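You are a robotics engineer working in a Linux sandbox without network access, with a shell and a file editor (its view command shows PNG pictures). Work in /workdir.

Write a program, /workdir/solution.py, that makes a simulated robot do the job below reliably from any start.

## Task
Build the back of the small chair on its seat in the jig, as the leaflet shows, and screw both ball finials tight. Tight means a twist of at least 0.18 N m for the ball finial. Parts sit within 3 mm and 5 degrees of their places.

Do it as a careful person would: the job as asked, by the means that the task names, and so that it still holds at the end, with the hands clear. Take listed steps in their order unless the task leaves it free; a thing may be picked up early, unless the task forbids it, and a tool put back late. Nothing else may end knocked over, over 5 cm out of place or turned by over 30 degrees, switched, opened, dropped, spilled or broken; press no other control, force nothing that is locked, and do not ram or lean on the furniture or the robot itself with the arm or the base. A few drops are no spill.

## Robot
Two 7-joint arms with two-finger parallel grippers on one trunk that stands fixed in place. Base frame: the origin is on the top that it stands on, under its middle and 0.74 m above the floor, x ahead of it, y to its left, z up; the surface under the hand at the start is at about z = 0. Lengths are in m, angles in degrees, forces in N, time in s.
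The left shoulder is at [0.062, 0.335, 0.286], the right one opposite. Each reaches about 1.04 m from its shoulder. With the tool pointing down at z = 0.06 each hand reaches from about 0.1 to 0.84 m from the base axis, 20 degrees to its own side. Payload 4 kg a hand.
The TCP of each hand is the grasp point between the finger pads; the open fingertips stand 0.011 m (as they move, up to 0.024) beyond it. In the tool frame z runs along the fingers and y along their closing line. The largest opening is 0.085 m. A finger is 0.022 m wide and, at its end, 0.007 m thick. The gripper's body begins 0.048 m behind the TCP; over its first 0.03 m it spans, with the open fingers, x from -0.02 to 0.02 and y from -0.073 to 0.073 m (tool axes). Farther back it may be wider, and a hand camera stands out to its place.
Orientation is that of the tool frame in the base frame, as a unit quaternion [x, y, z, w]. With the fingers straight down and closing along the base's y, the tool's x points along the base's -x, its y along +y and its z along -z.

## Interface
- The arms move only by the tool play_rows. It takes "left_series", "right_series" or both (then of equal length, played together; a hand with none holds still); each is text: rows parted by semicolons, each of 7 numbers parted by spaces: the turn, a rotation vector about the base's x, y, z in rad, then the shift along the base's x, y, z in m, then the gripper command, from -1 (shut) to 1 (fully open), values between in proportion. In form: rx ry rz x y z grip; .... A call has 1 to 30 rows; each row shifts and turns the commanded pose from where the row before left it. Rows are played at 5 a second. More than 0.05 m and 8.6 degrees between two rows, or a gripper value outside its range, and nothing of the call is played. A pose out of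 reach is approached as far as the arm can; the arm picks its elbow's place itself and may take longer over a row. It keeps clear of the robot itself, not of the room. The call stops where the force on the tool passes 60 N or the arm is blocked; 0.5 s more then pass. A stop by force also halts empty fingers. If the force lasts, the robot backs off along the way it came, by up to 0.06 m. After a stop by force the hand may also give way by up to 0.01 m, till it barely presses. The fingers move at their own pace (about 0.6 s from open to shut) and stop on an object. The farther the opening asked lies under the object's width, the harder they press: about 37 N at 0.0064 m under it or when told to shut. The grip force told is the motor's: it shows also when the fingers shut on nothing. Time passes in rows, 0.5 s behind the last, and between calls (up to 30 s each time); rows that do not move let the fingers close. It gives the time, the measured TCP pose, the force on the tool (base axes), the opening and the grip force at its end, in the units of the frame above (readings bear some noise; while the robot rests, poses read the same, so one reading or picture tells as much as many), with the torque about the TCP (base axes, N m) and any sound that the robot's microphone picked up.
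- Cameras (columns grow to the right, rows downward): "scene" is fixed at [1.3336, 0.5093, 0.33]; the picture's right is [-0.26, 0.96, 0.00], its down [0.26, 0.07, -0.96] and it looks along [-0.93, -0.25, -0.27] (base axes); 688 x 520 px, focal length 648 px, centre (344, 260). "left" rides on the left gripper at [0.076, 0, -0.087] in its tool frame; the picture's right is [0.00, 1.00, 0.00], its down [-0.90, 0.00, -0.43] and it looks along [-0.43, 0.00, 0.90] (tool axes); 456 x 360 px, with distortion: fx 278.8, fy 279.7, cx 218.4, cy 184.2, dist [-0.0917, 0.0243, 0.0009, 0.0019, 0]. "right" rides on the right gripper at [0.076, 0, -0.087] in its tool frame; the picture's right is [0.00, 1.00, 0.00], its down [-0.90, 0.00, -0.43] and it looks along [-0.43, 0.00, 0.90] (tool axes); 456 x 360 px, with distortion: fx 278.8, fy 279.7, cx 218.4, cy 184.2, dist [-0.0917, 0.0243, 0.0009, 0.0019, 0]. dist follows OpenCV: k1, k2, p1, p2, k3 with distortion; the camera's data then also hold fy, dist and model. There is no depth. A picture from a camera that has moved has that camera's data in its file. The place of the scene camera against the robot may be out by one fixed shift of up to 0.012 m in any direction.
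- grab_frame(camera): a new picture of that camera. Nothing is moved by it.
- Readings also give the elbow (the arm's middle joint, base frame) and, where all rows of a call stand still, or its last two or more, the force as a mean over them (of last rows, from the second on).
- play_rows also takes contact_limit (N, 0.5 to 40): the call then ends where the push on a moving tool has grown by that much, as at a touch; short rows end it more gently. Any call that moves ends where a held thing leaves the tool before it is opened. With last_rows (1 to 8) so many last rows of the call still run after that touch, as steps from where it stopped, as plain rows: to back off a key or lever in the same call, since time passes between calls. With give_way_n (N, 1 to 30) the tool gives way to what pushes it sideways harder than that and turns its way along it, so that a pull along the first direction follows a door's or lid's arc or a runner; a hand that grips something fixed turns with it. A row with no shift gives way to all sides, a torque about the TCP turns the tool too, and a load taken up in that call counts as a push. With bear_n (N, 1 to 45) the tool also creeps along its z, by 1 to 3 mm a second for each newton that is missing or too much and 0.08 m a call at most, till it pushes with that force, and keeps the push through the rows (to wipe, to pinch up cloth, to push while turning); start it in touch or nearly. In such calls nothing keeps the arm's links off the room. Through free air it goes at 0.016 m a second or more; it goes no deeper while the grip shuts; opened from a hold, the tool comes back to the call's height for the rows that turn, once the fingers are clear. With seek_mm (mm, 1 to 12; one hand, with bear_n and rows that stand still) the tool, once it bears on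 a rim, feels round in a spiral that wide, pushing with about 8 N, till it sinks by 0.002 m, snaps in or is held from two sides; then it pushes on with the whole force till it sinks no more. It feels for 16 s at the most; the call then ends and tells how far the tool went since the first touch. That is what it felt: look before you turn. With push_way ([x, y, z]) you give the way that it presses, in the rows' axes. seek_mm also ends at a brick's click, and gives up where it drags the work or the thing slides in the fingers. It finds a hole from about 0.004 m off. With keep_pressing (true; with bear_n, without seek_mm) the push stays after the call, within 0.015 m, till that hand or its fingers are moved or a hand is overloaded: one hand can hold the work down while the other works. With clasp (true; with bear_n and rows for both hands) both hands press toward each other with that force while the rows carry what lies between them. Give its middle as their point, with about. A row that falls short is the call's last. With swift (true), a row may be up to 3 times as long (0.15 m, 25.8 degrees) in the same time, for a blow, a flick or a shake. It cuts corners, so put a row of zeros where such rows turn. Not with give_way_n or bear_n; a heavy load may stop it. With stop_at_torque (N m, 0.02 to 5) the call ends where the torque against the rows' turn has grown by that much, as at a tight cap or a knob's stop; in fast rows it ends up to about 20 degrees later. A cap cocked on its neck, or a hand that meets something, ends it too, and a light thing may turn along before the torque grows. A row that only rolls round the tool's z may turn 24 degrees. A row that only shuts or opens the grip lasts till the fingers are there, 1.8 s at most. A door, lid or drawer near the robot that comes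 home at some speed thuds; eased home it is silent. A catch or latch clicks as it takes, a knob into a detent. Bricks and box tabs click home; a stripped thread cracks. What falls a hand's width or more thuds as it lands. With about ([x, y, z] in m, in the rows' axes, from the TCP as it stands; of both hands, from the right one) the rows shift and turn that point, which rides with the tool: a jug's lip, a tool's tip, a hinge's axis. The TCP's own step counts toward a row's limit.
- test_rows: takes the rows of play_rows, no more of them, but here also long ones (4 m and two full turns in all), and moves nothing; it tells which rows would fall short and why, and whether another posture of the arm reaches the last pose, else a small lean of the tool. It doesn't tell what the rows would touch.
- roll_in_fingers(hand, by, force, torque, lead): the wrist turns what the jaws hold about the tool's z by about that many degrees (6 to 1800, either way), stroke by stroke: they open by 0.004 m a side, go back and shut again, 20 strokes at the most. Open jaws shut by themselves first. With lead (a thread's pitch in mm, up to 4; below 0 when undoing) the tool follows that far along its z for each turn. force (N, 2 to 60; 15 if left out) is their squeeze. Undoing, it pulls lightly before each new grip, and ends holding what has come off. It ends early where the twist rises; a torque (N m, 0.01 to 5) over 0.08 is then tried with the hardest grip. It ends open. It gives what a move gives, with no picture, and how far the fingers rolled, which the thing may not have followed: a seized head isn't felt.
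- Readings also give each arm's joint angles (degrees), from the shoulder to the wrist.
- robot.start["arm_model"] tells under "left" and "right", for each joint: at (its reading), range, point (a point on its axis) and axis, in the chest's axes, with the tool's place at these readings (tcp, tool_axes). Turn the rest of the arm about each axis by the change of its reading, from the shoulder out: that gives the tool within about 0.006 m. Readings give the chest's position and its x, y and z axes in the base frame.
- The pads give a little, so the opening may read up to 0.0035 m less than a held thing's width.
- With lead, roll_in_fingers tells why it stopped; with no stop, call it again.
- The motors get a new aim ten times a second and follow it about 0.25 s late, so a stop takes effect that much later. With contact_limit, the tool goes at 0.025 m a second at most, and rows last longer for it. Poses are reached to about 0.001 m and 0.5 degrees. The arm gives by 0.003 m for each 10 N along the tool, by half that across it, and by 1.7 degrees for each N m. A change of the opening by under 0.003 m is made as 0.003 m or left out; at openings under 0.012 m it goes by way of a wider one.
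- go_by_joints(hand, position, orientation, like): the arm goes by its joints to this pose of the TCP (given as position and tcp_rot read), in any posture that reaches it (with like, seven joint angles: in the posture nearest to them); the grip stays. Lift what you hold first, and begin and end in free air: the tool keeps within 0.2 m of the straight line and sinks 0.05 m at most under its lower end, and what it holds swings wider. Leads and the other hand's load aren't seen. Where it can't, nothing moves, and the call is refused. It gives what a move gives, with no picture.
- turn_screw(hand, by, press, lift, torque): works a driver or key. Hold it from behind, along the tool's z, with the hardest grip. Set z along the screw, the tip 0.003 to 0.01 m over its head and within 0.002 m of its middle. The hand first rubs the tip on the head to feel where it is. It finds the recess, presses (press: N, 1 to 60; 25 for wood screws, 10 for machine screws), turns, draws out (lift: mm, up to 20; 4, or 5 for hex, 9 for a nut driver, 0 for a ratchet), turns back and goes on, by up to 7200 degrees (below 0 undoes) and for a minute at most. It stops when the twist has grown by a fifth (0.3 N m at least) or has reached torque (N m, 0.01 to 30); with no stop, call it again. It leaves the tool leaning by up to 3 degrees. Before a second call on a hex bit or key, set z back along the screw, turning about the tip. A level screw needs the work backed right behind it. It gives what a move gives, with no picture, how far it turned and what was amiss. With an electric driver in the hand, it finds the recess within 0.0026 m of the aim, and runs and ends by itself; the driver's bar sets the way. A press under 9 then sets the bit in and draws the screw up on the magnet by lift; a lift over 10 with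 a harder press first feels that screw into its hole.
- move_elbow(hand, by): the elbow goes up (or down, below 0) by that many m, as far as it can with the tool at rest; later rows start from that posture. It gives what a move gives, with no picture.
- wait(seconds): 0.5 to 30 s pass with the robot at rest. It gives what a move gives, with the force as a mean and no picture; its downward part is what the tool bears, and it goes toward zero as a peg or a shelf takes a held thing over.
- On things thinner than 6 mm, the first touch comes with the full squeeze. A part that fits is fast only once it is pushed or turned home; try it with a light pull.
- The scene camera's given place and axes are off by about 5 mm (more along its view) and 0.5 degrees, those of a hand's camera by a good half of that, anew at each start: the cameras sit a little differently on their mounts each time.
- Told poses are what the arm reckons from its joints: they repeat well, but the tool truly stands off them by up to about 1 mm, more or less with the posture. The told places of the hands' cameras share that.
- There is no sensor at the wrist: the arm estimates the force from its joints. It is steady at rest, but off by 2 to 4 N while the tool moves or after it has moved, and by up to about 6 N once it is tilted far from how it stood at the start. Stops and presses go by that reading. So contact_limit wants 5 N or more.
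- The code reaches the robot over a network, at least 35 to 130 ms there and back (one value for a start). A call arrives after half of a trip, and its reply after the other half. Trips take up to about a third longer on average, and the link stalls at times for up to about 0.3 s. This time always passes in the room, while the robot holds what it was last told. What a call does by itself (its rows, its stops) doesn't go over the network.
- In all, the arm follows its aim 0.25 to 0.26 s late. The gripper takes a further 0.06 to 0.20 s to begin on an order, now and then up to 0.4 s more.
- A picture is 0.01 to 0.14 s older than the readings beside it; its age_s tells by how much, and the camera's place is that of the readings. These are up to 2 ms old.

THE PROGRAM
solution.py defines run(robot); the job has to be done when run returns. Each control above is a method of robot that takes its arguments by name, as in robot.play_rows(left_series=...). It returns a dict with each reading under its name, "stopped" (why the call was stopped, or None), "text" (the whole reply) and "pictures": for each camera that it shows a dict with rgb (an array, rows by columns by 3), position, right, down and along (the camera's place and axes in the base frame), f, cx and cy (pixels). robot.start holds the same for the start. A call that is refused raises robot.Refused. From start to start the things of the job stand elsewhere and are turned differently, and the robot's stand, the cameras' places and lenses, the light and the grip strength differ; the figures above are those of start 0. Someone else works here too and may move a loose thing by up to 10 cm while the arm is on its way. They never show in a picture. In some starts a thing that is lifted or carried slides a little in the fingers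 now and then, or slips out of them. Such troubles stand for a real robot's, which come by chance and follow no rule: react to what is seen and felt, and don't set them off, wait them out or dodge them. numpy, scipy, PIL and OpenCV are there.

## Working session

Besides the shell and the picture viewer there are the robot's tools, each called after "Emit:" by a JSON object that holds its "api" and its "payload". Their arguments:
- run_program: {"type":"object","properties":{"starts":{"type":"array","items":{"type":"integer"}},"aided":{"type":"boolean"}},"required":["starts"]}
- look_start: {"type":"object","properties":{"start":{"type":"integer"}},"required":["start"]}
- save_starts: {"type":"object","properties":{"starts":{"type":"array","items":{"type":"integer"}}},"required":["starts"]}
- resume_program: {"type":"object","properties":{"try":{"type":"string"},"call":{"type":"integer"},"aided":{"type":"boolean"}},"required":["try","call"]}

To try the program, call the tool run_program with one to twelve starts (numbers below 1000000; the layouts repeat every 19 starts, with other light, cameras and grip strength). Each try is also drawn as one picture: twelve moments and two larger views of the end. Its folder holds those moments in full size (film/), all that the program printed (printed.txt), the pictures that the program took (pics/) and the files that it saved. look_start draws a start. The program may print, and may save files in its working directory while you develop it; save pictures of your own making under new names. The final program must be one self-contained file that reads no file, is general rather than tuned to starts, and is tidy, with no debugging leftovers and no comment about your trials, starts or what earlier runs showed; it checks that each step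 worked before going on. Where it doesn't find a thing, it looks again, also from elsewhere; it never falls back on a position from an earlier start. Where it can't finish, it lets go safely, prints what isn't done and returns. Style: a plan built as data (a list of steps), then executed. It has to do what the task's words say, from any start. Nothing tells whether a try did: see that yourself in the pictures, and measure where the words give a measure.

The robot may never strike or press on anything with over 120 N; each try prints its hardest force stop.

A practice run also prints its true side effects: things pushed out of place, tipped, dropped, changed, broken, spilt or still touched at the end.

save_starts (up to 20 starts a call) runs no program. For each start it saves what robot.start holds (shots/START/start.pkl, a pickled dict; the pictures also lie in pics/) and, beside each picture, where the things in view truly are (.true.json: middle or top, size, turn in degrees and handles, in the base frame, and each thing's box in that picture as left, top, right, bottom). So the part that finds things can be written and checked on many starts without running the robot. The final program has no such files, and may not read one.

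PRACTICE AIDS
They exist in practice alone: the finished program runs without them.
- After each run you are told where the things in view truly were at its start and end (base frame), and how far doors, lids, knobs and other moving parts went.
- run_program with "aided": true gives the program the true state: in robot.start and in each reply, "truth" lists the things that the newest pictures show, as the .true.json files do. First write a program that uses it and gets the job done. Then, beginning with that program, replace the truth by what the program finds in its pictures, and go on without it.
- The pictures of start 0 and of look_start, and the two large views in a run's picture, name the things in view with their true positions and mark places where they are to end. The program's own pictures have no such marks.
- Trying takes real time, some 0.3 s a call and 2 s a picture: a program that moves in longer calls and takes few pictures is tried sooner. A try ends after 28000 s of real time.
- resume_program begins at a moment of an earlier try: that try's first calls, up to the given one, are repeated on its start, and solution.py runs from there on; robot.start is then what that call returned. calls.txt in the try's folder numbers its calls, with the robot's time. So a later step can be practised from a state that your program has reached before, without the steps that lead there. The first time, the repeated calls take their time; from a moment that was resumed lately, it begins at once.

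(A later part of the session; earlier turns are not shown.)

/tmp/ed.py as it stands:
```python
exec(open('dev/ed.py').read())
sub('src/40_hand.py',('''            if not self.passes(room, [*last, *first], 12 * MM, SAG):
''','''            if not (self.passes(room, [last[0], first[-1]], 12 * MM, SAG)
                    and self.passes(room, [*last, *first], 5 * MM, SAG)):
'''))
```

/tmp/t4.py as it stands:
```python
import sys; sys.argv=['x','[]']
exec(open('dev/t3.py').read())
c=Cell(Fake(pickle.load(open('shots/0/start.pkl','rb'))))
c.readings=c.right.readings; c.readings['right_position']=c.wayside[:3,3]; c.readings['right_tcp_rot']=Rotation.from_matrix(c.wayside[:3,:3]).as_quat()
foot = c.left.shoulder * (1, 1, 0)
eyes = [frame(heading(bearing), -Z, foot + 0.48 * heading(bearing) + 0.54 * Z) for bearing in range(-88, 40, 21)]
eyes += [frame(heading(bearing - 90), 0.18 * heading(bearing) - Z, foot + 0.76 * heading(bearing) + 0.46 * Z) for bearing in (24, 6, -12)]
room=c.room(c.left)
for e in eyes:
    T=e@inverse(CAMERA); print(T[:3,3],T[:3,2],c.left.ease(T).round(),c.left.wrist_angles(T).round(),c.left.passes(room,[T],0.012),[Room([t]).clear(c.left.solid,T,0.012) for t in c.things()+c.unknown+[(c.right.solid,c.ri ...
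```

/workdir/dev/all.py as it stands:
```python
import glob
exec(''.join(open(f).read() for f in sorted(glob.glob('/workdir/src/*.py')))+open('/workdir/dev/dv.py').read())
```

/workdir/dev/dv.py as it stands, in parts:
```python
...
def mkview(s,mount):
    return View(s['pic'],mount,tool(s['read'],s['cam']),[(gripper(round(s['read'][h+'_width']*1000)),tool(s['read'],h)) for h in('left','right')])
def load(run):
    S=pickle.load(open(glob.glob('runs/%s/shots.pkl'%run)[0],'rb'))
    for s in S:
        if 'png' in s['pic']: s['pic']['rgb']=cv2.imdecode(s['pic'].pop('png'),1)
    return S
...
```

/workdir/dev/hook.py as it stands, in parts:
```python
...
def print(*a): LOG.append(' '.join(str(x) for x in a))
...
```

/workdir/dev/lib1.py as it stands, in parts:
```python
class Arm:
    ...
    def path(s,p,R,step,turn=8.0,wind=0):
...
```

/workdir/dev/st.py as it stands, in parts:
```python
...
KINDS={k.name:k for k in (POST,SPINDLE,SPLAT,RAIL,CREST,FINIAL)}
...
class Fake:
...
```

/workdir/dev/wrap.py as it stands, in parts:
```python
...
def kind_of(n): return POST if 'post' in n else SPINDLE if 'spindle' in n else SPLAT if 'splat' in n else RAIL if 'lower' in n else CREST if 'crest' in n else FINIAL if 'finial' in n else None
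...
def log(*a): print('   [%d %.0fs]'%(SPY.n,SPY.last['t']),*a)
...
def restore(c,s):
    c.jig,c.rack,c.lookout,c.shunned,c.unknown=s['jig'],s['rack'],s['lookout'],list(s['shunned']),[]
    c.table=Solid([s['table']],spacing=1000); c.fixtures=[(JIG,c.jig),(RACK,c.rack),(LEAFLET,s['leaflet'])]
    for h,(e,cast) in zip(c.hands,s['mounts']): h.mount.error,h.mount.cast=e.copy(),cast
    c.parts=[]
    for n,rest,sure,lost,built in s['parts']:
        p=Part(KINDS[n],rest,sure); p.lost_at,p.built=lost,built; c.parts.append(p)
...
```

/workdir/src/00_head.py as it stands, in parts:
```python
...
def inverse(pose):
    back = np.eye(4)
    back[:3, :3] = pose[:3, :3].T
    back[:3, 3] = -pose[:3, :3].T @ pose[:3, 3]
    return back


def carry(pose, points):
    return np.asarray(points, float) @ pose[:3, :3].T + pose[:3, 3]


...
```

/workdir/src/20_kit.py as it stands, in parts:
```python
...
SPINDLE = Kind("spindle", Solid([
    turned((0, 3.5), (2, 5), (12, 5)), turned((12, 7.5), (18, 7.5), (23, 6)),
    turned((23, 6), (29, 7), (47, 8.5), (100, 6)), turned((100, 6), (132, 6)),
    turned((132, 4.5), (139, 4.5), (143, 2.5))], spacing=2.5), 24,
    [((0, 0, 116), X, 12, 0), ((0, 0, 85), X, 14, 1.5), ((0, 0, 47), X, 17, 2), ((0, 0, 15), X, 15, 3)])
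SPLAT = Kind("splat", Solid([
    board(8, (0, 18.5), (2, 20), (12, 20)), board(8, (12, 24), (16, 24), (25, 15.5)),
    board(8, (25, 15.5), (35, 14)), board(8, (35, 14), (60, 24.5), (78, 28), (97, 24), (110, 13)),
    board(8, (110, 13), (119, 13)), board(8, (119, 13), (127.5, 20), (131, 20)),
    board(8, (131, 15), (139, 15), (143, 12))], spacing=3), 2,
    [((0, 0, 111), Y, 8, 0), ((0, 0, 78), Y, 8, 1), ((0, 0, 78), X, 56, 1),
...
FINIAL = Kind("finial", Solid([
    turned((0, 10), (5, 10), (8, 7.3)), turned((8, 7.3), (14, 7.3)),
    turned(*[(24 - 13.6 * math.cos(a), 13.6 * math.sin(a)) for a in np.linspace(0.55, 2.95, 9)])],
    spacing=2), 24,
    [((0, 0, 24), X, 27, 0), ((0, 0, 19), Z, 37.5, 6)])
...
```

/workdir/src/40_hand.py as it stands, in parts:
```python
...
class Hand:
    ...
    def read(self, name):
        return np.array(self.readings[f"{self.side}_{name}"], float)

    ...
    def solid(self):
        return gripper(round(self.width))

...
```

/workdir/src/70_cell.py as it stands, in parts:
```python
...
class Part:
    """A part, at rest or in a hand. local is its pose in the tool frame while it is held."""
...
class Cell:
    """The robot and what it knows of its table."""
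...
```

```bash
cd /workdir; for f in dev/mk.sh dev/hook.py dev/wrap.py dev/inj.py dev/st.py dev/lg.py dev/res.py dev/pm.py dev/ed.py; do echo "#### $f"; cat $f; done
```

```text
#### dev/mk.sh
#!/bin/sh
cd /workdir; cat src/*.py dev/hook.py dev/wrap.py "$@" > solution.py; python3 -m py_compile solution.py && echo built
#### dev/hook.py

# ---- dev hooks
import pickle, time
np.set_printoptions(precision=2, suppress=True, linewidth=220)
SHOTS=[]; LOG=[]; say=print
def print(*a): LOG.append(' '.join(str(x) for x in a))
class Spy:
    def __init__(s,robot):
        s.robot=robot; s.start=robot.start; s.Refused=robot.Refused; s.last=dict(robot.start); s.n=0; s.truth=robot.start.get('truth'); s.text=''
    def __getattr__(s,name):
        def f(**k):
            s.n+=1
            out=getattr(s.robot,name)(**k); s.text=out['text']
            if name=='grab_frame':
                s.last.update(out)
                pic=dict(out['pictures'][k['camera']]); pic['png']=cv2.imencode('.png',np.asarray(pic.pop('rgb'),np.uint8))[1]
                SHOTS.append(dict(pic=pic,cam=k['camera'],tag=str(s.n),truth=out.get('truth'),read={a:b for a,b in s.last.items() if a not in('pictures','text','truth','arm_model')}))
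            elif name=='test_rows':
                if 'every row' not in out['text']: print('   [%d] test_rows:'%s.n,out['text'][:160].replace('\n',' | '))
            else:
                s.last.update(out)
                if name not in('play_rows','wait'): print('   [%d] %s'%(s.n,name),out['stopped'],out['text'].split('chest axes')[-1].split('\n',1)[-1][:200].replace('\n',' | ') if name!='go_by_joints' else '')
                elif out['stopped'] and 'contact_limit' not in k: print('   [%d] STOP'%s.n,out['stopped'][:200])
            if out.get('truth'): s.truth=out['truth']
            return out
        return f
def save_shots():
    pickle.dump(SHOTS,open('shots.pkl','wb')); open('log.txt','w').write('\n'.join(LOG)+'\n')
    say(' | '.join(l[:90] for l in LOG if l[:1]!=' ' and not l.startswith(('done','stopped')))[-600:])
#### dev/wrap.py

# ---- dev wrapper
import traceback
VERBOSE=False
def kind_of(n): return POST if 'post' in n else SPINDLE if 'spindle' in n else SPLAT if 'splat' in n else RAIL if 'lower' in n else CREST if 'crest' in n else FINIAL if 'finial' in n else None
def terr(kind,pose):
    best=None
    for t in SPY.truth or []:
        if kind_of(t['name']) is kind:
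            d=carry(pose,kind.solid.middle)-np.array(t['centre'])
            if best is None or np.linalg.norm(d)<best[0]: best=(np.linalg.norm(d),'err%s tilt%s/%.0f'%((d*1000).round(1),t.get('tilt'),np.degrees(np.arccos(np.clip(pose[2,2],-1,1)))))
    return best[1] if best else ''
def log(*a): print('   [%d %.0fs]'%(SPY.n,SPY.last['t']),*a)
def wrap(cls,name,after=None,before=None):
    f=getattr(cls,name)
    def g(self,*a,**k):
        b=before(self,*a,**k) if before else None
        out=f(self,*a,**k)
        if after: after(self,out,b,*a,**k)
        return out
    setattr(cls,name,g)
LASTFIT=[None]
_best_fit=best_fit
def best_fit(*a,**k):
    LASTFIT[0]=_best_fit(*a,**k); return LASTFIT[0]
def q(): return 'q%.2f n%d'%LASTFIT[0][1:]
def _survey(c,*_):
    log('jig',(c.jig[:3,3]*1000).round(1),'yaw %.2f'%azimuth(c.jig[:3,0]),'rack',(carry(inverse(c.jig),c.rack[:3,3])*1000).round(1),'%.2f'%azimuth(c.rack[:3,0]),'lost',[p.kind.name for p in c.parts if p.lost_at is not None])
    for h in c.hands: log(h.side,(h.mount.error[:3]*1000).round(1),np.degrees(h.mount.error[3:]).round(2),'cast %.2f'%h.mount.cast)
wrap(Cell,'post_lookout',_survey)
wrap(Cell,'confirm',lambda c,o,b,p,g:log('confirm',p.kind.name,o,q(),terr(p.kind,p.pose)))
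wrap(Cell,'watch',lambda c,o,b,p,*a:log('watch',q(),'seen',((LASTFIT[0].pose-b)[:3,3]*1000).round(1),'%.1f'%apart(LASTFIT[0].pose,b)[1],'MOVED' if apart(p.pose,b)[0]>1e-4 else '',terr(p.kind,p.pose)),lambda c,p,*a:p.pose)
wrap(Cell,'inspect',lambda c,o,b,p,goal,*a:log('inspect',q(),'off',(np.array(p.off(goal))*(1000,1000,1)).round(1),terr(p.kind,p.pose)))
wrap(Cell,'pick',lambda c,o,b,h,p,hold:log('picked',p.kind.name,'tilt %.0f cost %.1f open %d width %.1f'%(np.degrees(np.arccos(np.clip(-h.pose[2,2],-1,1))),hold.cost,hold.opening,h.width)))
wrap(Cell,'search',lambda c,o,b,v,p,k,g:log('search',k.name,[('%.2f'%f.quality,f.count) for f in o[:3]]))
wrap(Cell,'lower',lambda c,o,b,h,p,hold,a:log('lower',a,'h %.1f of %.0f'%(o*1000,hold.lead*1000),'w %.1f'%h.width))
wrap(Hand,'screw',lambda h,o,b:log('screw',o,'q7 %.0f'%h.read('joint angles')[6],'w %.1f'%h.width))
_follow=Hand.follow
def follow(h,path):
    q0=h.read('joint angles')
    try: _follow(h,path)
    except Setback as e:
        log('follow failed',len(path),'goal',path[-1][:3,3],path[-1][:3,2],'miss',((h.pose-path[-1])[:3,3]*1000).round(1),'%.1f'%apart(h.pose,path[-1])[1],'q',q0.round(),h.read('joint angles').round(),'min ease %.0f'%h.ease(np.array(path),180).min(),SPY.text.split('chest axes')[-1].split('\n',1)[-1][:200].replace('\n',' | '))
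        raise
Hand.follow=follow
_shut=Cell.shut_on
def shut_on(c,h,p,hold):
    w=[]; j=h.jaws
    def jaws(o): j(o); w.append(round(h.width,1))
    h.jaws=jaws
    try: return _shut(c,h,p,hold)
    except Setback: log('shut widths',w,'expected',hold.grasp.width,'miss',((h.pose-hold.pose@hold.grasp.pose)[:3,3]*1000).round(1)); raise
    finally: del h.jaws
Cell.shut_on=shut_on
STATES=[]
KINDS={k.name:k for k in (POST,SPINDLE,SPLAT,RAIL,CREST,FINIAL)}
def snap(c,*a):
    if c.lookout is None: return
    STATES.append(dict(n=SPY.n,jig=c.jig,rack=c.rack,leaflet=c.fixtures[2][1],table=c.table.corners[ConvexHull(c.table.corners).vertices]/MM,lookout=c.lookout,
        mounts=[(h.mount.error.copy(),h.mount.cast) for h in c.hands],shunned=list(c.shunned),parts=[(p.kind.name,p.rest,p.sure,p.lost_at,p.built) for p in c.parts]))
def restore(c,s):
    c.jig,c.rack,c.lookout,c.shunned,c.unknown=s['jig'],s['rack'],s['lookout'],list(s['shunned']),[]
    c.table=Solid([s['table']],spacing=1000); c.fixtures=[(JIG,c.jig),(RACK,c.rack),(LEAFLET,s['leaflet'])]
    for h,(e,cast) in zip(c.hands,s['mounts']): h.mount.error,h.mount.cast=e.copy(),cast
    c.parts=[]
    for n,rest,sure,lost,built in s['parts']:
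        p=Part(KINDS[n],rest,sure); p.lost_at,p.built=lost,built; c.parts.append(p)
wrap(Cell,'next_part',None,snap)
_run=run
def run(robot):
    global SPY
    SPY=Spy(robot)
    try: _run(SPY)
    except Exception: print(traceback.format_exc()[-1500:])
    log('end; cpu %.0f'%time.process_time())
    save_shots(); pickle.dump(STATES,open('states.pkl','wb'))
#### dev/inj.py

# ---- fault injection
INJECT={SPINDLE:2,SPLAT:2,FINIAL:2}; ROWS=55; LANE=0.6; SCREW=False
RNG=None; COUNT=[None]; DROPS={}; POLICY=['']
def J(c,p): return (carry(inverse(c.jig),p)*1000).round().astype(int)
_shift_part=Cell.shift_part; _carry_low=Cell.carry_low
def carry_low(c,h,p,hold):
    if POLICY[0]=='lane': _carry_low(c,h,p,hold)
Cell.carry_low=carry_low
def shift_part(c,h,p,way,watched=False):
    global RNG,CELL
    CELL=c
    if RNG is None: RNG=np.random.default_rng(int(np.sum(SPY.start['pictures']['scene']['rgb'])))
    POLICY[0]='lane' if RNG.random()<LANE else 'high'
    COUNT[0]=int(RNG.integers(3,ROWS)) if watched and DROPS.get(p,0)<INJECT.get(p.kind,0) else None
    try: return _shift_part(c,h,p,way,watched)
    finally: COUNT[0]=None
Cell.shift_part=shift_part
_watch=Cell.watch
def watch(c,p):
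    COUNT[0]=None; _watch(c,p)
Cell.watch=watch
_play=Hand.play
def play(h,poses,**o):
    if h.load and COUNT[0] is not None and not o:
        if COUNT[0]<len(poses):
            n=COUNT[0]; COUNT[0]=None; p=h.load; DROPS[p]=DROPS.get(p,0)+1
            k=max(0,n-20)
            if k: _play(h,poses[:k])
            rows=h.series(poses[k:n+2])[h.side+'_series'].split('; '); g=2*min(h.width+6,85)/85-1
            rows=[r if i<n-k else r.rsplit(' ',1)[0]+' %.4f'%g for i,r in enumerate(rows)]
            h.call('play_rows',**{h.side+'_series':'; '.join(rows)}); h.aim=h.pose
            at=J(CELL,p.pose[:3,3]); h.call('wait',seconds=6)
            T=SPY.grab_frame(camera='scene')['truth']; SHOTS.pop()
            T=[t for t in T if kind_of(t['name']) is p.kind and not any(o is not p and np.linalg.norm(carry(o.pose,o.kind.solid.middle)-t['centre'])<0.012 for o in CELL.parts)]
            print('DROP',p.kind.name,POLICY[0],'row',n,'at',at,'->',[(J(CELL,np.array(t['centre'])).tolist(),t['tilt']) for t in T])
            if any(t['centre'][2]<-0.1 and tuple(t['centre']) not in GONE for t in T): p.gone=True; GONE.update(tuple(t['centre']) for t in T if t['centre'][2]<-0.1)
            poses=[h.aim]*4
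        else: COUNT[0]-=len(poses)
    return _play(h,poses,**o)
GONE=set()
Hand.play=play
def _found(c,o,b,p,g):
    if o and b: print('FOUND',p.kind.name,J(c,carry(p.pose,p.kind.solid.middle)),'up',(inverse(c.jig)@p.pose)[:3,2].round(2))
    if o: p.was_lost=False
wrap(Cell,'confirm',_found,lambda c,p,g:getattr(p,'was_lost',False))
wrap(Part,'lose',lambda p,o,b:setattr(p,'was_lost',True))
if not SCREW:
    def screw_on(c,kind,spot,thread):
        goal=c.jig@place(*spot); part=c.next_part(kind,goal); c.set_in(part,goal,thread*MM); part.built=True
    PLAN[:]=[Step(s.title,screw_on,s.arguments) if s.action is Cell.screw_on else s for s in PLAN[:-1]]
def carry_out(cell, step):
    nowhere=0
    for _ in range(ATTEMPTS+2):
        try:
            cell.let_go(); step.action(cell, *step.arguments); print(f"done: {step.title}"); return True
        except (Setback, cell.robot.Refused) as setback:
            print(f"{step.title}: {setback}"); nowhere+='nowhere' in str(setback) or 'no way' in str(setback)
        if nowhere>1 or any(getattr(p,'gone',0) and not p.built for p in cell.parts): break
    if not step.arguments or step.arguments[0] in (POST,RAIL): return False
    p=cell.next_part(step.arguments[0],cell.jig@place(*step.arguments[1]))
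    p=next((o for o in cell.parts if o in DROPS and not o.built),p); p.built=True; print('GIVEN UP',step.title); return True
def save_shots():
    pickle.dump(SHOTS,open('shots.pkl','wb')); open('log.txt','w').write('\n'.join(LOG)+'\n')
#### dev/st.py
# offline: rebuild a Cell from a run's saved state.  c,S=revive(run,call)
exec(open('dev/t4.py').read().split("if __name__")[0])
KINDS={k.name:k for k in (POST,SPINDLE,SPLAT,RAIL,CREST,FINIAL)}
_w=open('dev/wrap.py').read(); exec(_w[_w.index('def restore'):_w.index("wrap(Cell,'next_part'")])
class Fake:
    class Refused(Exception): pass
    def __init__(s,st): s.start=st
def revive(run,call=10**9):
    S=load(run); n=int(run.split('start')[1])%19
    st=pickle.load(open(f'shots/{n}/start.pkl','rb'))
    s=[s for s in pickle.load(open(f'runs/{run}/states.pkl','rb')) if s['n']<=call][-1]
    c=Cell(Fake(st)); restore(c,s)
    c.left.readings.update([x for x in S if int(x['tag'])<=call][-1]['read'])
    for h in c.hands: h.aim=h.pose
    return c,S
#### dev/lg.py
# compact log: runs of 'lower' lines folded
import sys,re
for run in sys.argv[1].split(','):
    out=[];acc=[]
    for l in open(f'/workdir/runs/{run}/log.txt').read().split('\n'):
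        m=re.match(r'\s+\[(\d+) \d+s\] lower \((.*?)\) h (\S+) of (\d+)',l)
        if m:
            if not acc: acc=['   [%s] lower/%s:'%(m[1],m[4])]
            acc.append(m[3]); continue
        if acc: out.append(' '.join(acc)); acc=[]
        if 'go_by_joints None' in l or 'roll_in_fingers' in l: continue
        out.append(re.sub(r' +',' ',l)[:170])
    a,b=(int(x) for x in (sys.argv[2:4] or (0,9999)))
    print(run); print('\n'.join(out[a:b]))
#### dev/res.py
# res.py RUN CALL [steps]: build a dev solution that goes on from the last saved state at or before CALL
import sys,pickle,subprocess,numpy as np
run,call=sys.argv[1],int(sys.argv[2]); steps=int(sys.argv[3]) if len(sys.argv)>3 else 99
s=[s for s in pickle.load(open(f'/workdir/runs/{run}/states.pkl','rb')) if s['n']<=call][-1]
np.set_printoptions(threshold=10**6,precision=7,suppress=True,linewidth=10**6)
open('/tmp/extra.py','w').write(f'''
from numpy import array, float32
STATE={s!r}
_done=sum(p[4] for p in STATE['parts'])
def _res(c): restore(c,STATE); [log('mount',h.mount.error) for h in c.hands[:0]]
PLAN[:]=[Step('restore',_res,()),*PLAN[1+_done:][:{steps}]]
''')
subprocess.run(['/workdir/dev/mk.sh','/tmp/extra.py',*sys.argv[4:]]); print('resume at call',s['n'])
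#### dev/pm.py
# usage: pm.py RUN "tags or a-b" cols scale
import sys,cv2,glob,pickle,numpy as np
run=sys.argv[1]; cols=int(sys.argv[3]) if len(sys.argv)>3 else 3; sc=float(sys.argv[4]) if len(sys.argv)>4 else 1
want=[]
for w in sys.argv[2].split():
    a=[int(x) for x in w.split('-')]; want+=range(a[0],a[-1]+1)
ims=[]
for s in pickle.load(open(glob.glob('runs/%s/shots.pkl'%run)[0],'rb')):
    if int(s['tag']) in want:
        im=cv2.imdecode(s['pic']['png'],1)[...,::-1]; im=cv2.resize((255*(im/255.)**0.8).astype(np.uint8),(int(456*sc),int(360*sc)),interpolation=cv2.INTER_CUBIC if sc>1 else cv2.INTER_AREA); cv2.putText(im,s['tag']+s['cam'][0],(3,14),0,0.5,(0,255,255),1); ims.append(im)
while len(ims)%cols: ims.append(ims[0]*0)
cv2.imwrite('/tmp/m.png',np.vstack([np.hstack(ims[i:i+cols]) for i in range(0,len(ims),cols)]))
#### dev/ed.py
def sub(f,*pairs):
    f='/workdir/'+f; s=open(f).read()
    for a,b in pairs:
        if isinstance(a,tuple):
            i=s.index(a[0]); j=s.index(a[1],i) if a[1] else len(s); s=s[:i]+b+s[j:]
        else:
            assert s.count(a)==1,(f,a,s.count(a)); s=s.replace(a,b)
    open(f,'w').write(s)
```

```bash
cd /workdir; cat src/*.py > solution.py; cat dev/t4.py | head -70; for s in 52 53 57; do echo == $s; grep -nE "DROP|FOUND|GIVEN|nowhere|search|confirm" runs/031_start$s/log.txt | cut -c1-150 | grep -B4 -A1 nowhere | head -40; done
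```

```text
# offline: accuracy of two-camera fits of held / placed parts
exec(open('dev/all.py').read())
import re,sys
def nums(s): return np.array([float(x) for x in re.findall(r'-?\d+\.?\d*',s)])
def session(run):
    S=load(run); import os
    f=glob.glob('runs/%s/log.txt'%run) or glob.glob('runs/%s/printed.txt'%run); L=open(f[0]).read().split('\n')
    M={}
    for l in L:
        m=re.match(r'\s+\[\d+ \d+s\] (left|right) \[(.*)\] \[(.*)\] cast (.*)',l)
        if m: M[m[1]]=Mount(); M[m[1]].error=np.r_[nums(m[2])*MM,np.radians(nums(m[3]))]; M[m[1]].cast=float(m[4])
        m=re.match(r'\s+\[\d+ \d+s\] jig \[(.*?)\] yaw (\S+)',l)
        if m: jig=shift(*nums(m[1])*MM)@turn(Z,float(m[2]))
    return S,L,M,jig
GOALS=[(s.arguments[0],s.arguments[1]) for s in PLAN[1:-1]]
def cases(run):
    S,L,M,jig=session(run); by={int(s['tag']):s for s in S}; true=seat_true(alltruth(S[:10]))
    for l in L:
        m=re.match(r'\s+\[(\d+) \d+s\] (watch|inspect)',l)
        if not m or int(m[1]) not in by or int(m[1])-1 not in by: continue
        a,b=by[int(m[1])-1],by[int(m[1])]
        if a['cam']==b['cam']: continue
        T={(t['name'],tuple(t['centre'])):t for s in(a,b) for t in s['truth'] if kind_of(t['name'])}.values()
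        tl=tool(a['read'],'left'); 
        t=min(T,key=lambda t:np.linalg.norm((np.array(t['centre'])-tl[:3,3])*(1,1,0.15)))
        if t['tilt']>1 or np.linalg.norm((np.array(t['centre'])-tl[:3,3])[:2])>0.04: continue
        k=kind_of(t['name']); pose=shift(*t['centre'])@turn(Z,45)@shift(*-k.solid.middle)
        things=[(JIG,jig)]
        for kk,spot in GOALS:
            g=true@place(*spot)
            if any(u is not t and kind_of(u['name']) is kk and np.linalg.norm(carry(g,kk.solid.middle)-u['centre'])<0.004 for u in T) and np.linalg.norm(carry(g,kk.solid.middle)-t['centre'])>0.004: things.append((kk.solid,jig@place(*spot)))
        yield dict(mode=m[2],n=int(m[1]),kind=k,pose=pose,views={s['cam']:mkview(s,M[s['cam']]) for s in(a,b)},things=things,tool=tl,jig=jig,true=true)
if __name__=='__main__' and len(sys.argv)>1:
    C=[c for r in('023_start2','023_start3','023_start5','023_start8') for c in cases(r)]
    pickle.dump([{k:(v.name if k=='kind' else v) for k,v in c.items() if k not in('things','views')} for c in C],open('/tmp/cases.pkl','wb'))
    print(len(C))
== 52
135:DROP splat lane row 5 at [  0  26 125] -> [([-106, 48, 41], 90)]
138:   [835 1525s] search splat [('0.57', 422)]
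139:   [844 1542s] confirm splat False q0.39 n486 err[322.4  21.8 108.1] tilt90/91
140:   [874 1574s] search splat []
141:splat: the splat is nowhere to be seen
142:   [889 1608s] search splat []
144:   [923 1659s] search splat []
145:splat: the splat is nowhere to be seen
146:GIVEN UP splat
== 53
42:GIVEN UP first spindle
51:DROP spindle high row 18 at [-138   44  164] -> [([-77, 51, 45], 92)]
54:   [314 549s] search spindle []
57:   [350 606s] search spindle []
58:third spindle: the spindle is nowhere to be seen
59:   [363 632s] search spindle []
61:   [396 677s] search spindle []
62:third spindle: the spindle is nowhere to be seen
63:GIVEN UP third spindle
--
71:FOUND spindle [-212  186   72] up [ 0. -0.  1.]
73:DROP spindle lane row 7 at [-87 114 139] -> [([-107, 118, 82], 15), ([-77, 51, 45], 92)]
76:   [474 823s] search spindle []
78:   [507 870s] search spindle []
79:fourth spindle: the spindle is nowhere to be seen
80:   [522 901s] search spindle []
81:   [552 934s] search spindle [('0.55', 187)]
83:   [565 968s] confirm spindle False q0.30 n440 err[-194.   372.6  -73.9] tilt15/92
84:fourth spindle: the spindle is nowhere to be seen
85:GIVEN UP fourth spindle
--
155:DROP finial high row 44 at [-125   95  312] -> [([-96, 100, 258], 73)]
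159:   [997 1685s] search finial []
161:   [1030 1734s] search finial [('0.61', 127)]
162:   [1039 1753s] confirm finial False q0.41 n128 err[ 163.5 -154.9 -240.3] tilt73/99
163:second finial: the finial is nowhere to be seen
165:   [1057 1789s] search finial []
167:   [1091 1840s] search finial [('0.60', 141), ('0.61', 133), ('0.63', 113)]
168:   [1101 1866s] confirm finial False q0.59 n99 err[  11.1   32.8 -256.4] tilt0/96
169:   [1110 1880s] confirm finial False q0.34 n156 err[ 162.9 -153.8 -232.7] tilt73/100
170:second finial: the finial is nowhere to be seen
171:GIVEN UP second finial
== 57
44:DROP spindle high row 32 at [ 87  95 136] -> [([105, 17, 68], 113)]
47:   [263 473s] search spindle [('0.56', 208)]
48:   [274 498s] confirm spindle False q0.14 n381 err[22.6 22.3 11.1] tilt0/12
50:   [307 542s] search spindle []
51:first spindle: the spindle is nowhere to be seen
52:   [322 576s] search spindle []
53:   [352 611s] search spindle []
54:first spindle: the spindle is nowhere to be seen
55:GIVEN UP first spindle
--
167:   [1049 1848s] search splat [('0.60', 184)]
168:   [1058 1861s] confirm splat False q0.34 n367 err[ 94.7 216.1 -55.2] tilt61/91
169:   [1088 1895s] search splat [('0.64', 358)]
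170:   [1097 1913s] confirm splat False q0.35 n217 err[106.2 234.5 -70. ] tilt61/98
171:splat: the splat is nowhere to be seen
172:   [1110 1939s] search splat [('0.65', 525), ('0.64', 187), ('0.63', 189)]
--
257:   [1660 2848s] confirm splat False q0.46 n226 err[184.5 206.9 -77.3] tilt29/138
259:   [1694 2897s] search splat [('0.60', 539), ('0.68', 319)]
260:   [1704 2922s] confirm splat False q0.55 n407 err[-4.2 -1.3 -0.6] tilt29/155
262:   [1717 2945s] confirm splat False q0.36 n228 err[180.9 188.6 -62.4] tilt29/97
263:splat: the splat is nowhere to be seen
264:GIVEN UP splat
--
308:FOUND finial [398  25  14] up [-0.12 -0.99 -0.02]
310:DROP finial high row 32 at [-16  19 286] -> [([-37, 58, 50], 90)]
313:   [2049 3562s] search finial []
315:   [2082 3611s] search finial []
316:second finial: the finial is nowhere to be seen
317:   [2099 3666s] search finial []
320:   [2135 3718s] search finial []
321:second finial: the finial is nowhere to be seen
322:GIVEN UP second finial
```

```bash
cd /workdir; cat dev/all.py dev/t3.py | head -80; python3 dev/pm.py 031_start53 "300-314" 2 1.6
```

```text
import glob
exec(''.join(open(f).read() for f in sorted(glob.glob('/workdir/src/*.py')))+open('/workdir/dev/dv.py').read())
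exec(open('dev/all.py').read())
import json,sys
class Fake:
    class Refused(Exception): pass
    def __init__(s,st): s.start=st
def cell_for(i):
    st=pickle.load(open(f'shots/{i}/start.pkl','rb'))
    TR={}
    for f in glob.glob(f'shots/{i}/**/*.true.json',recursive=True):
        j=json.load(open(f)); j=j if isinstance(j,list) else j.get('things',j)
        for t in j: TR[(t['name'],tuple(t['centre']))]=t
    TR=list(TR.values()); c=Cell(Fake(st)); 
    p=min((np.array(t['centre']) for t in tru(TR,'post')),key=lambda c:c[0])
    c.jig=seat_true([dict(name='seat',centre=p+carry(turn(Z,45),(0.35,-0.09,0)))]); c.rack=c.jig@place(-315,25,0)
    lf=tru(TR,'leaflet')[0]; c.fixtures=[(JIG,c.jig),(RACK,c.rack),(LEAFLET,shift(*lf['centre'][:2])@turn(Z,lf['yaw']))]
    c.parts=[Part(k,c.rack@p,True) for k,p in RACK_HOLES]+[Part(kind_of(t['name']),true_pose(t)) for t in TR if kind_of(t['name']) in (RAIL,CREST,FINIAL)]
    c.table=Solid([carry(c.jig,np.array(box((-0.7,0.7),(-0.2,0.5),(-0.05,0.3))))/MM],spacing=1000); c.unknown=[]; room=Room(c.things())
    back=carry(c.jig,(0,.095,.17))
    for aside in sorted(range(-60, 61, 10), key=abs):
        sight = unit(c.jig[:3, :3] @ heading(90 + aside) - 0.36 * Z)
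        c.lookout = frame(np.cross(Z, sight), sight, back - 0.4 * sight) @ turn(X, -8) @ inverse(CAMERA)
        if c.right.ease(c.lookout) > 18 and c.right.passes(room, [c.lookout], 0.03): break
    else: aside=None
    c.aside=aside
    return c
def desc(h):
    T=h.pose@h.grasp.pose; return 't%.0f c%.1f'%(np.degrees(np.arccos(-T[2,2].clip(-1,1))),h.cost)
if __name__=='__main__':
  for i in eval(sys.argv[1]):
    c=cell_for(i); out=[]; t0=time.time()
    for step in PLAN[1:-1]:
        kind,spot=step.arguments[:2]; goal=c.jig@place(*spot)
        try: part=c.next_part(kind,goal)
        except ValueError: out.append('missing'); continue
        th=c.things(part)
        start=c.stand(c.left,part,part.pose,*[(gripper(85),c.lookout)]*part.sure); end=c.stand(c.left,part,raised(goal,0.006*(kind is FINIAL)),(gripper(85),c.lookout))
        if i==0: print(kind.name,start.lead,end.lead,len(kind.beds))
        w=route(start,end)
        if w.take: 
            if w.cost>0.01: out.append('%s(%s>%s)'%(kind.name[:4],desc(w.take),desc(w.give)))
        else:
            w=c.detour(part,start,end)
            out.append('%s VIA %s'%(kind.name,w.take and (desc(w.take),desc(w.give),w.take.grasp.width,(carry(inverse(c.jig),w.give.pose[:3,3])*1000).round(-1))))
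        part.leave(goal); part.built=True
    print(i,c.aside,*out,'%.0fs'%(time.time()-t0))
```

View /tmp/m.png

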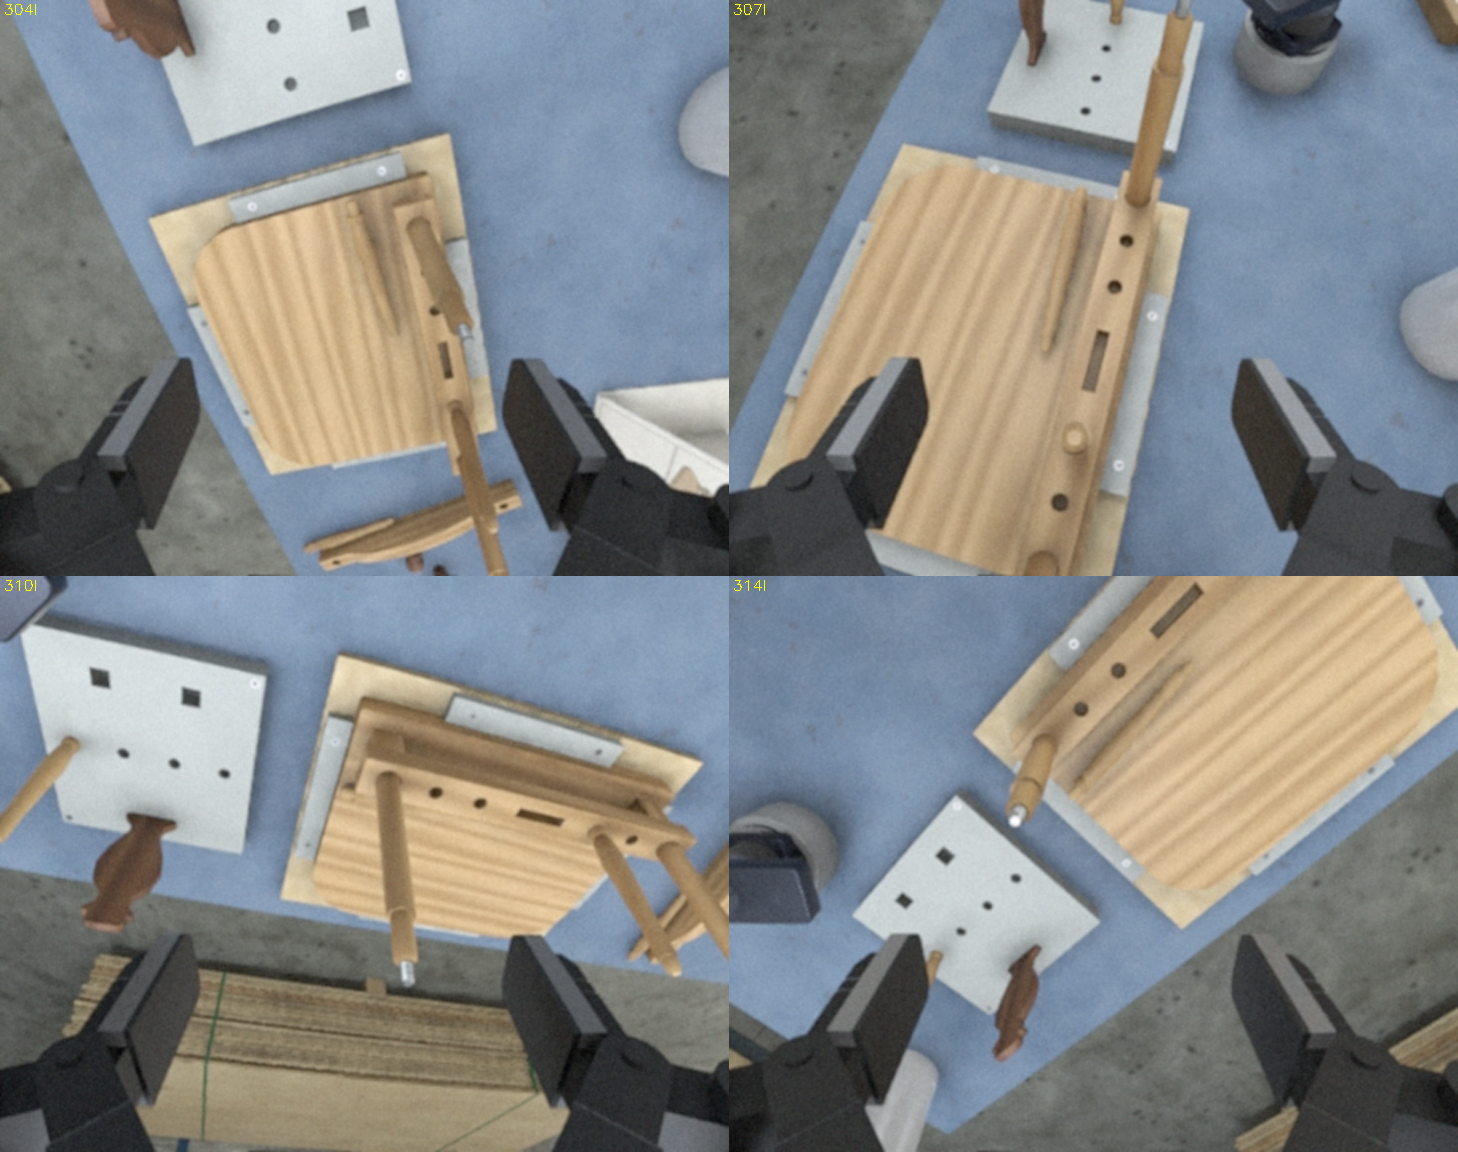

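```bash
cd /workdir; cat dev/dv.py; python3 dev/pm.py 031_start52 "820-835" 4 1.0; cp /tmp/m.png /tmp/a.png; python3 dev/pm.py 031_start57 "2035-2049" 4 1.0; cp /tmp/m.png /tmp/b.png;  python3 dev/pm.py 031_start57 "250-263" 4 1.0; python3 -c "
import cv2,numpy as np
cv2.imwrite('/tmp/m.png',np.vstack([cv2.imread(f)[:360] for f in ('/tmp/a.png','/tmp/b.png','/tmp/m.png')]))"
```

```text
# offline helpers: exec'd after the src modules
import pickle, glob, time
np.set_printoptions(precision=2, suppress=True, linewidth=200)
def sv(n,im): cv2.imwrite(n,np.ascontiguousarray(im[...,::-1]))
def overlay(view,solid,pose,others=(),scale=2,im=None,col=(0,255,0)):
    if im is None: im=cv2.resize(view.rgb,None,fx=scale,fy=scale,interpolation=cv2.INTER_CUBIC)
    p,px,n=view.contour(solid,pose,others)
    for a in px: cv2.circle(im,tuple(np.round(((a+0.5)*scale-0.5)*16).astype(int).tolist()),10,col,-1,cv2.LINE_AA,4)
    return im
def rect(view,T,xr,yr,res,grid=10):
    A,B=np.meshgrid(np.arange(xr[0],xr[1],res),np.arange(yr[1],yr[0],-res))
    px,_=view.project(carry(T,np.stack([A,B,0*A],-1)*MM))
    im=cv2.remap(view.rgb,px.astype(np.float32),None,cv2.INTER_CUBIC)
    im=(255*(im/255.)**0.7).astype(np.uint8)
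    if grid:
        for a in np.arange(np.ceil(xr[0]/grid)*grid,xr[1],grid):
            x=int(round((a-xr[0])/res)); im[::6,min(x,im.shape[1]-1)]=(0,255,0); cv2.putText(im,'%d'%a,(x+2,12),0,0.35,(255,255,0),1)
        for b in np.arange(np.ceil(yr[0]/grid)*grid,yr[1],grid):
            y=int(round((yr[1]-b)/res)); im[min(y,im.shape[0]-1),::6]=(0,255,0); cv2.putText(im,'%d'%b,(2,y-2),0,0.35,(255,255,0),1)
    return im
def tile(ims,cols,name='/tmp/m.png'):
    h=max(i.shape[0] for i in ims); w=max(i.shape[1] for i in ims); rows=(len(ims)+cols-1)//cols
    W=np.zeros((rows*h,cols*w,3),np.uint8)
    for k,im in enumerate(ims): W[k//cols*h:k//cols*h+im.shape[0],k%cols*w:k%cols*w+im.shape[1]]=im
    sv(name,W)
def show(T): return '%s yaw %.2f rv %s'%(T[:3,3]*1000,azimuth(T[:3,0]),np.degrees(turn_between(turn(Z,azimuth(T[:3,0])),T)))
SEAT0=shift(0.4313,0.1343,0)@turn(Z,45)
def tool(r,h):
    return shift(*r[h+'_position'])@turn(Rotation.from_quat(r[h+'_tcp_rot']).as_rotvec())
def mkview(s,mount):
    return View(s['pic'],mount,tool(s['read'],s['cam']),[(gripper(round(s['read'][h+'_width']*1000)),tool(s['read'],h)) for h in('left','right')])
def load(run):
    S=pickle.load(open(glob.glob('runs/%s/shots.pkl'%run)[0],'rb'))
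    for s in S:
        if 'png' in s['pic']: s['pic']['rgb']=cv2.imdecode(s['pic'].pop('png'),1)
    return S
def tru(truth,name): return [t for t in truth if name in t['name']]
def seat_true(truth):
    c=np.array(tru(truth,'seat')[0]['centre']); U=heading(45); c0=SEAT0[:3,3]
    return shift(*(c0+U*0.05*round((c-c0)@U/0.05)))@turn(Z,45)
def alltruth(S):
    out={}
    for s in S:
        for t in s['truth'] or []: out[(t['name'],tuple(np.round(t['centre'],2)))]=t
    return list(out.values())
def true_pose(t):
    n=t['name']; c=np.array(t['centre'])
    if 'finial' in n and t['tilt']>60:
        d=heading(t['yaw']-90)*np.sin(np.radians(t['tilt']))+Z*np.cos(np.radians(t['tilt']))
        return frame(np.cross(Z,d),d,c-d*0.019)
    k=kind_of(n); return shift(*c)@turn(Z,t['yaw'])@shift(*-k.solid.middle)
def kind_of(n): return POST if 'post' in n else SPINDLE if 'spindle' in n else SPLAT if 'splat' in n else RAIL if 'lower' in n else CREST if 'crest' in n else FINIAL if 'finial' in n else None
def err(kind,pose,truth):
    best=None
    for t in truth:
        if kind_of(t['name']) is kind:
            T=true_pose(t); d=carry(pose,kind.solid.middle)-np.array(t['centre'])
            a=np.degrees(np.arccos(np.clip((pose[:3,:3]@kind.axis)@(T[:3,:3]@kind.axis),-1,1)))
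            if kind.axis[0]: a=min(a,180-a)
            if best is None or np.linalg.norm(d)<best[0]: best=(np.linalg.norm(d),'%s d%s ax%.1f up%.0f'%(kind.name,(d*1000).round(1),a,np.degrees(np.arccos(np.clip(pose[2,2],-1,1)))))
    return best[1] if best else kind.name+' ?'
```

View /tmp/m.png

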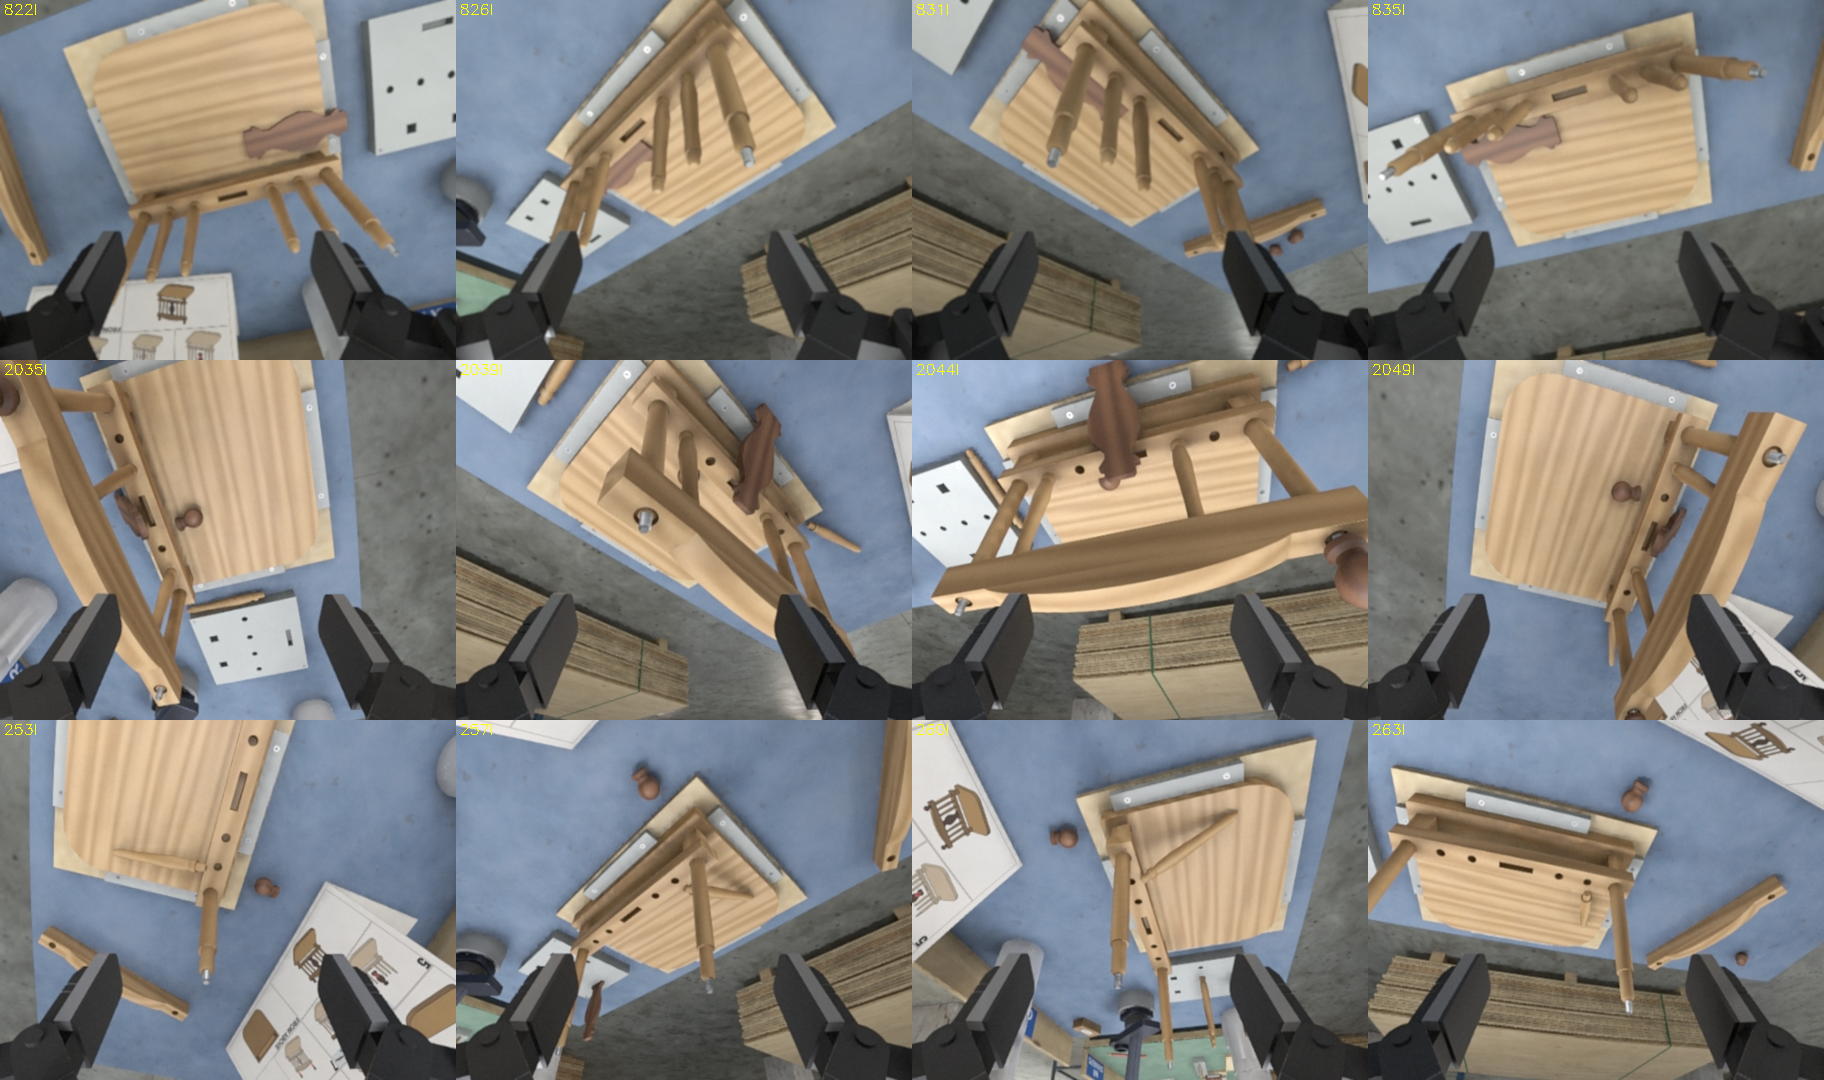

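```bash
cd /workdir; ls runs | tr '\n' ' '; cat > dev/bench.py <<'EOF'
# collect every recorded search for a lost part into /tmp/bench/*.pkl
exec(open('dev/st.py').read())
import os
os.makedirs('/workdir/bench',exist_ok=True)
for d in sorted(glob.glob('runs/0[23]*_start*')):
    run=os.path.basename(d)
    if not os.path.exists(d+'/states.pkl') or not os.path.exists(d+'/log.txt'): continue
    L=open(d+'/log.txt').read().split('\n'); ST=pickle.load(open(d+'/states.pkl','rb'))
    if not ST: continue
    raw=pickle.load(open(d+'/shots.pkl','rb')); prev=0; seen=set()
    for l in L:
        m=re.match(r'\s+\[(\d+) \d+s\] (\w+)(.*)',l)
        if not m: continue
        n=int(m[1])
        if m[2]=='search' and n>ST[0]['n']:
            kind=next(k for k in KINDS.values() if m[3].strip().startswith(k.name))
            shots=[s for s in raw if prev<int(s['tag'])<=n and s['cam']=='left']
            shots=shots[-10:] if len(shots)>=10 else shots[-4:]
            st=[s for s in ST if s['n']<=n][-1]
            T={}
            for s in [s for s in raw if int(shots[0]['tag'])<=int(s['tag'])<=n]:
                for t in s['truth'] or []:
                    if kind_of(t['name']): T[(t['name'],tuple(np.round(t['centre'],3)))]=t
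            T=list(T.values())
            known=[];
            for name,rest,sure,lost,built in st['parts']:
                k=KINDS[name]; c=carry(rest,k.solid.middle)
                hit=[t for t in T if kind_of(t['name']) is k and np.linalg.norm(c-t['centre'])<0.008]
                if k is kind and not hit and not built: continue
                if lost is not None or (built and not hit and k in (SPINDLE,SPLAT,FINIAL) and carry(inverse(st['jig']),c)[2]<0.12): continue
                known.append((name,rest)); T=[t for t in T if not any(t is h for h in hit)]
            loose=[t for t in T if kind_of(t['name']) is kind]
            pickle.dump(dict(run=run,n=n,kind=kind.name,shots=shots,state=st,known=known,loose=loose,old=m[3]),open(f'bench/{run}_{n:04d}.pkl','wb'))
        if m[2] in('search','confirm','picked','watch','inspect'): prev=n
EOF
python3 dev/bench.py; ls bench | wc -l; du -sh bench; cat > dev/b0.py <<'EOF'
exec(open('dev/st.py').read())
def case(f):
    b=pickle.load(open(f,'rb')); n=int(b['run'].split('start')[1])%19
    c=Cell(Fake(pickle.load(open(f'shots/{n}/start.pkl','rb')))); restore(c,b['state'])
    c.parts=[Part(KINDS[k],p,True) for k,p in b['known']]
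    for s in b['shots']: s['pic']['rgb']=cv2.imdecode(s['pic'].pop('png'),1)
    c.left.readings.update(b['shots'][-1]['read'])
    b['views']=[mkview(s,c.left.mount) for s in b['shots']]; b['c']=c; b['kind']=KINDS[b['kind']]
    return b
def J(c,p): return (carry(inverse(c.jig),p)*1000).round().astype(int).tolist()
EOF
python3 - <<'EOF'
import glob,pickle,collections
C=collections.Counter()
for f in sorted(glob.glob('/workdir/bench/*.pkl')):
    b=pickle.load(open(f,'rb')); C[(b['run'][:3],b['kind'],len(b['shots']),len(b['loose'])>0)]+=1
print(sorted(C.items()))
EOF
```

```text
002_start1 003_start0 004_start0 005_start0 006_start0 007_start0 008_start0 009_start0 010_start0 011_start0 012_start0 013_start5 014_start1 014_start10 014_start13 014_start2 014_start3 014_start5 014_start7 014_start8 015_start21 015_start24 015_start26 015_start29 015_start32 015_start34 015_start35 015_start40 015_start43 015_start45 015_start48 015_start51 016_start0 017_start0 018_start0 019_start11 019_start12 019_start17 019_start18 019_start4 019_start6 019_start9 020_start0 021_start0 022_start0 023_start2 023_start3 023_start5 023_start8 024_start2 025_start5 025_start8 026_start8 027_start2 027_start3 027_start5 027_start8 028_start0 028_start2 028_start5 028_start8 029_start14 029_start15 029_start16 029_start3 029_start5 029_start8 030_start16 030_start5 031_start52 031_start53 031_start54 031_start57 031_start58 031_start60 031_start62 031_start63 031_start65 031_start66 261
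302M	bench
[(('029', 'finial', 4, True), 1), (('029', 'lower rail', 4, True), 8), (('029', 'lower rail', 10, True), 8), (('029', 'post', 4, True), 4), (('029', 'post', 10, True), 1), (('029', 'spindle', 4, True), 8), (('029', 'spindle', 10, True), 7), (('029', 'splat', 4, True), 1), (('031', 'finial', 4, True), 87), (('031', 'finial', 10, True), 7), (('031', 'lower rail', 4, True), 2), (('031', 'spindle', 4, True), 70), (('031', 'spindle', 10, True), 20), (('031', 'splat', 4, False), 1), (('031', 'splat', 4, True), 23), (('031', 'splat', 10, True), 13)]
```

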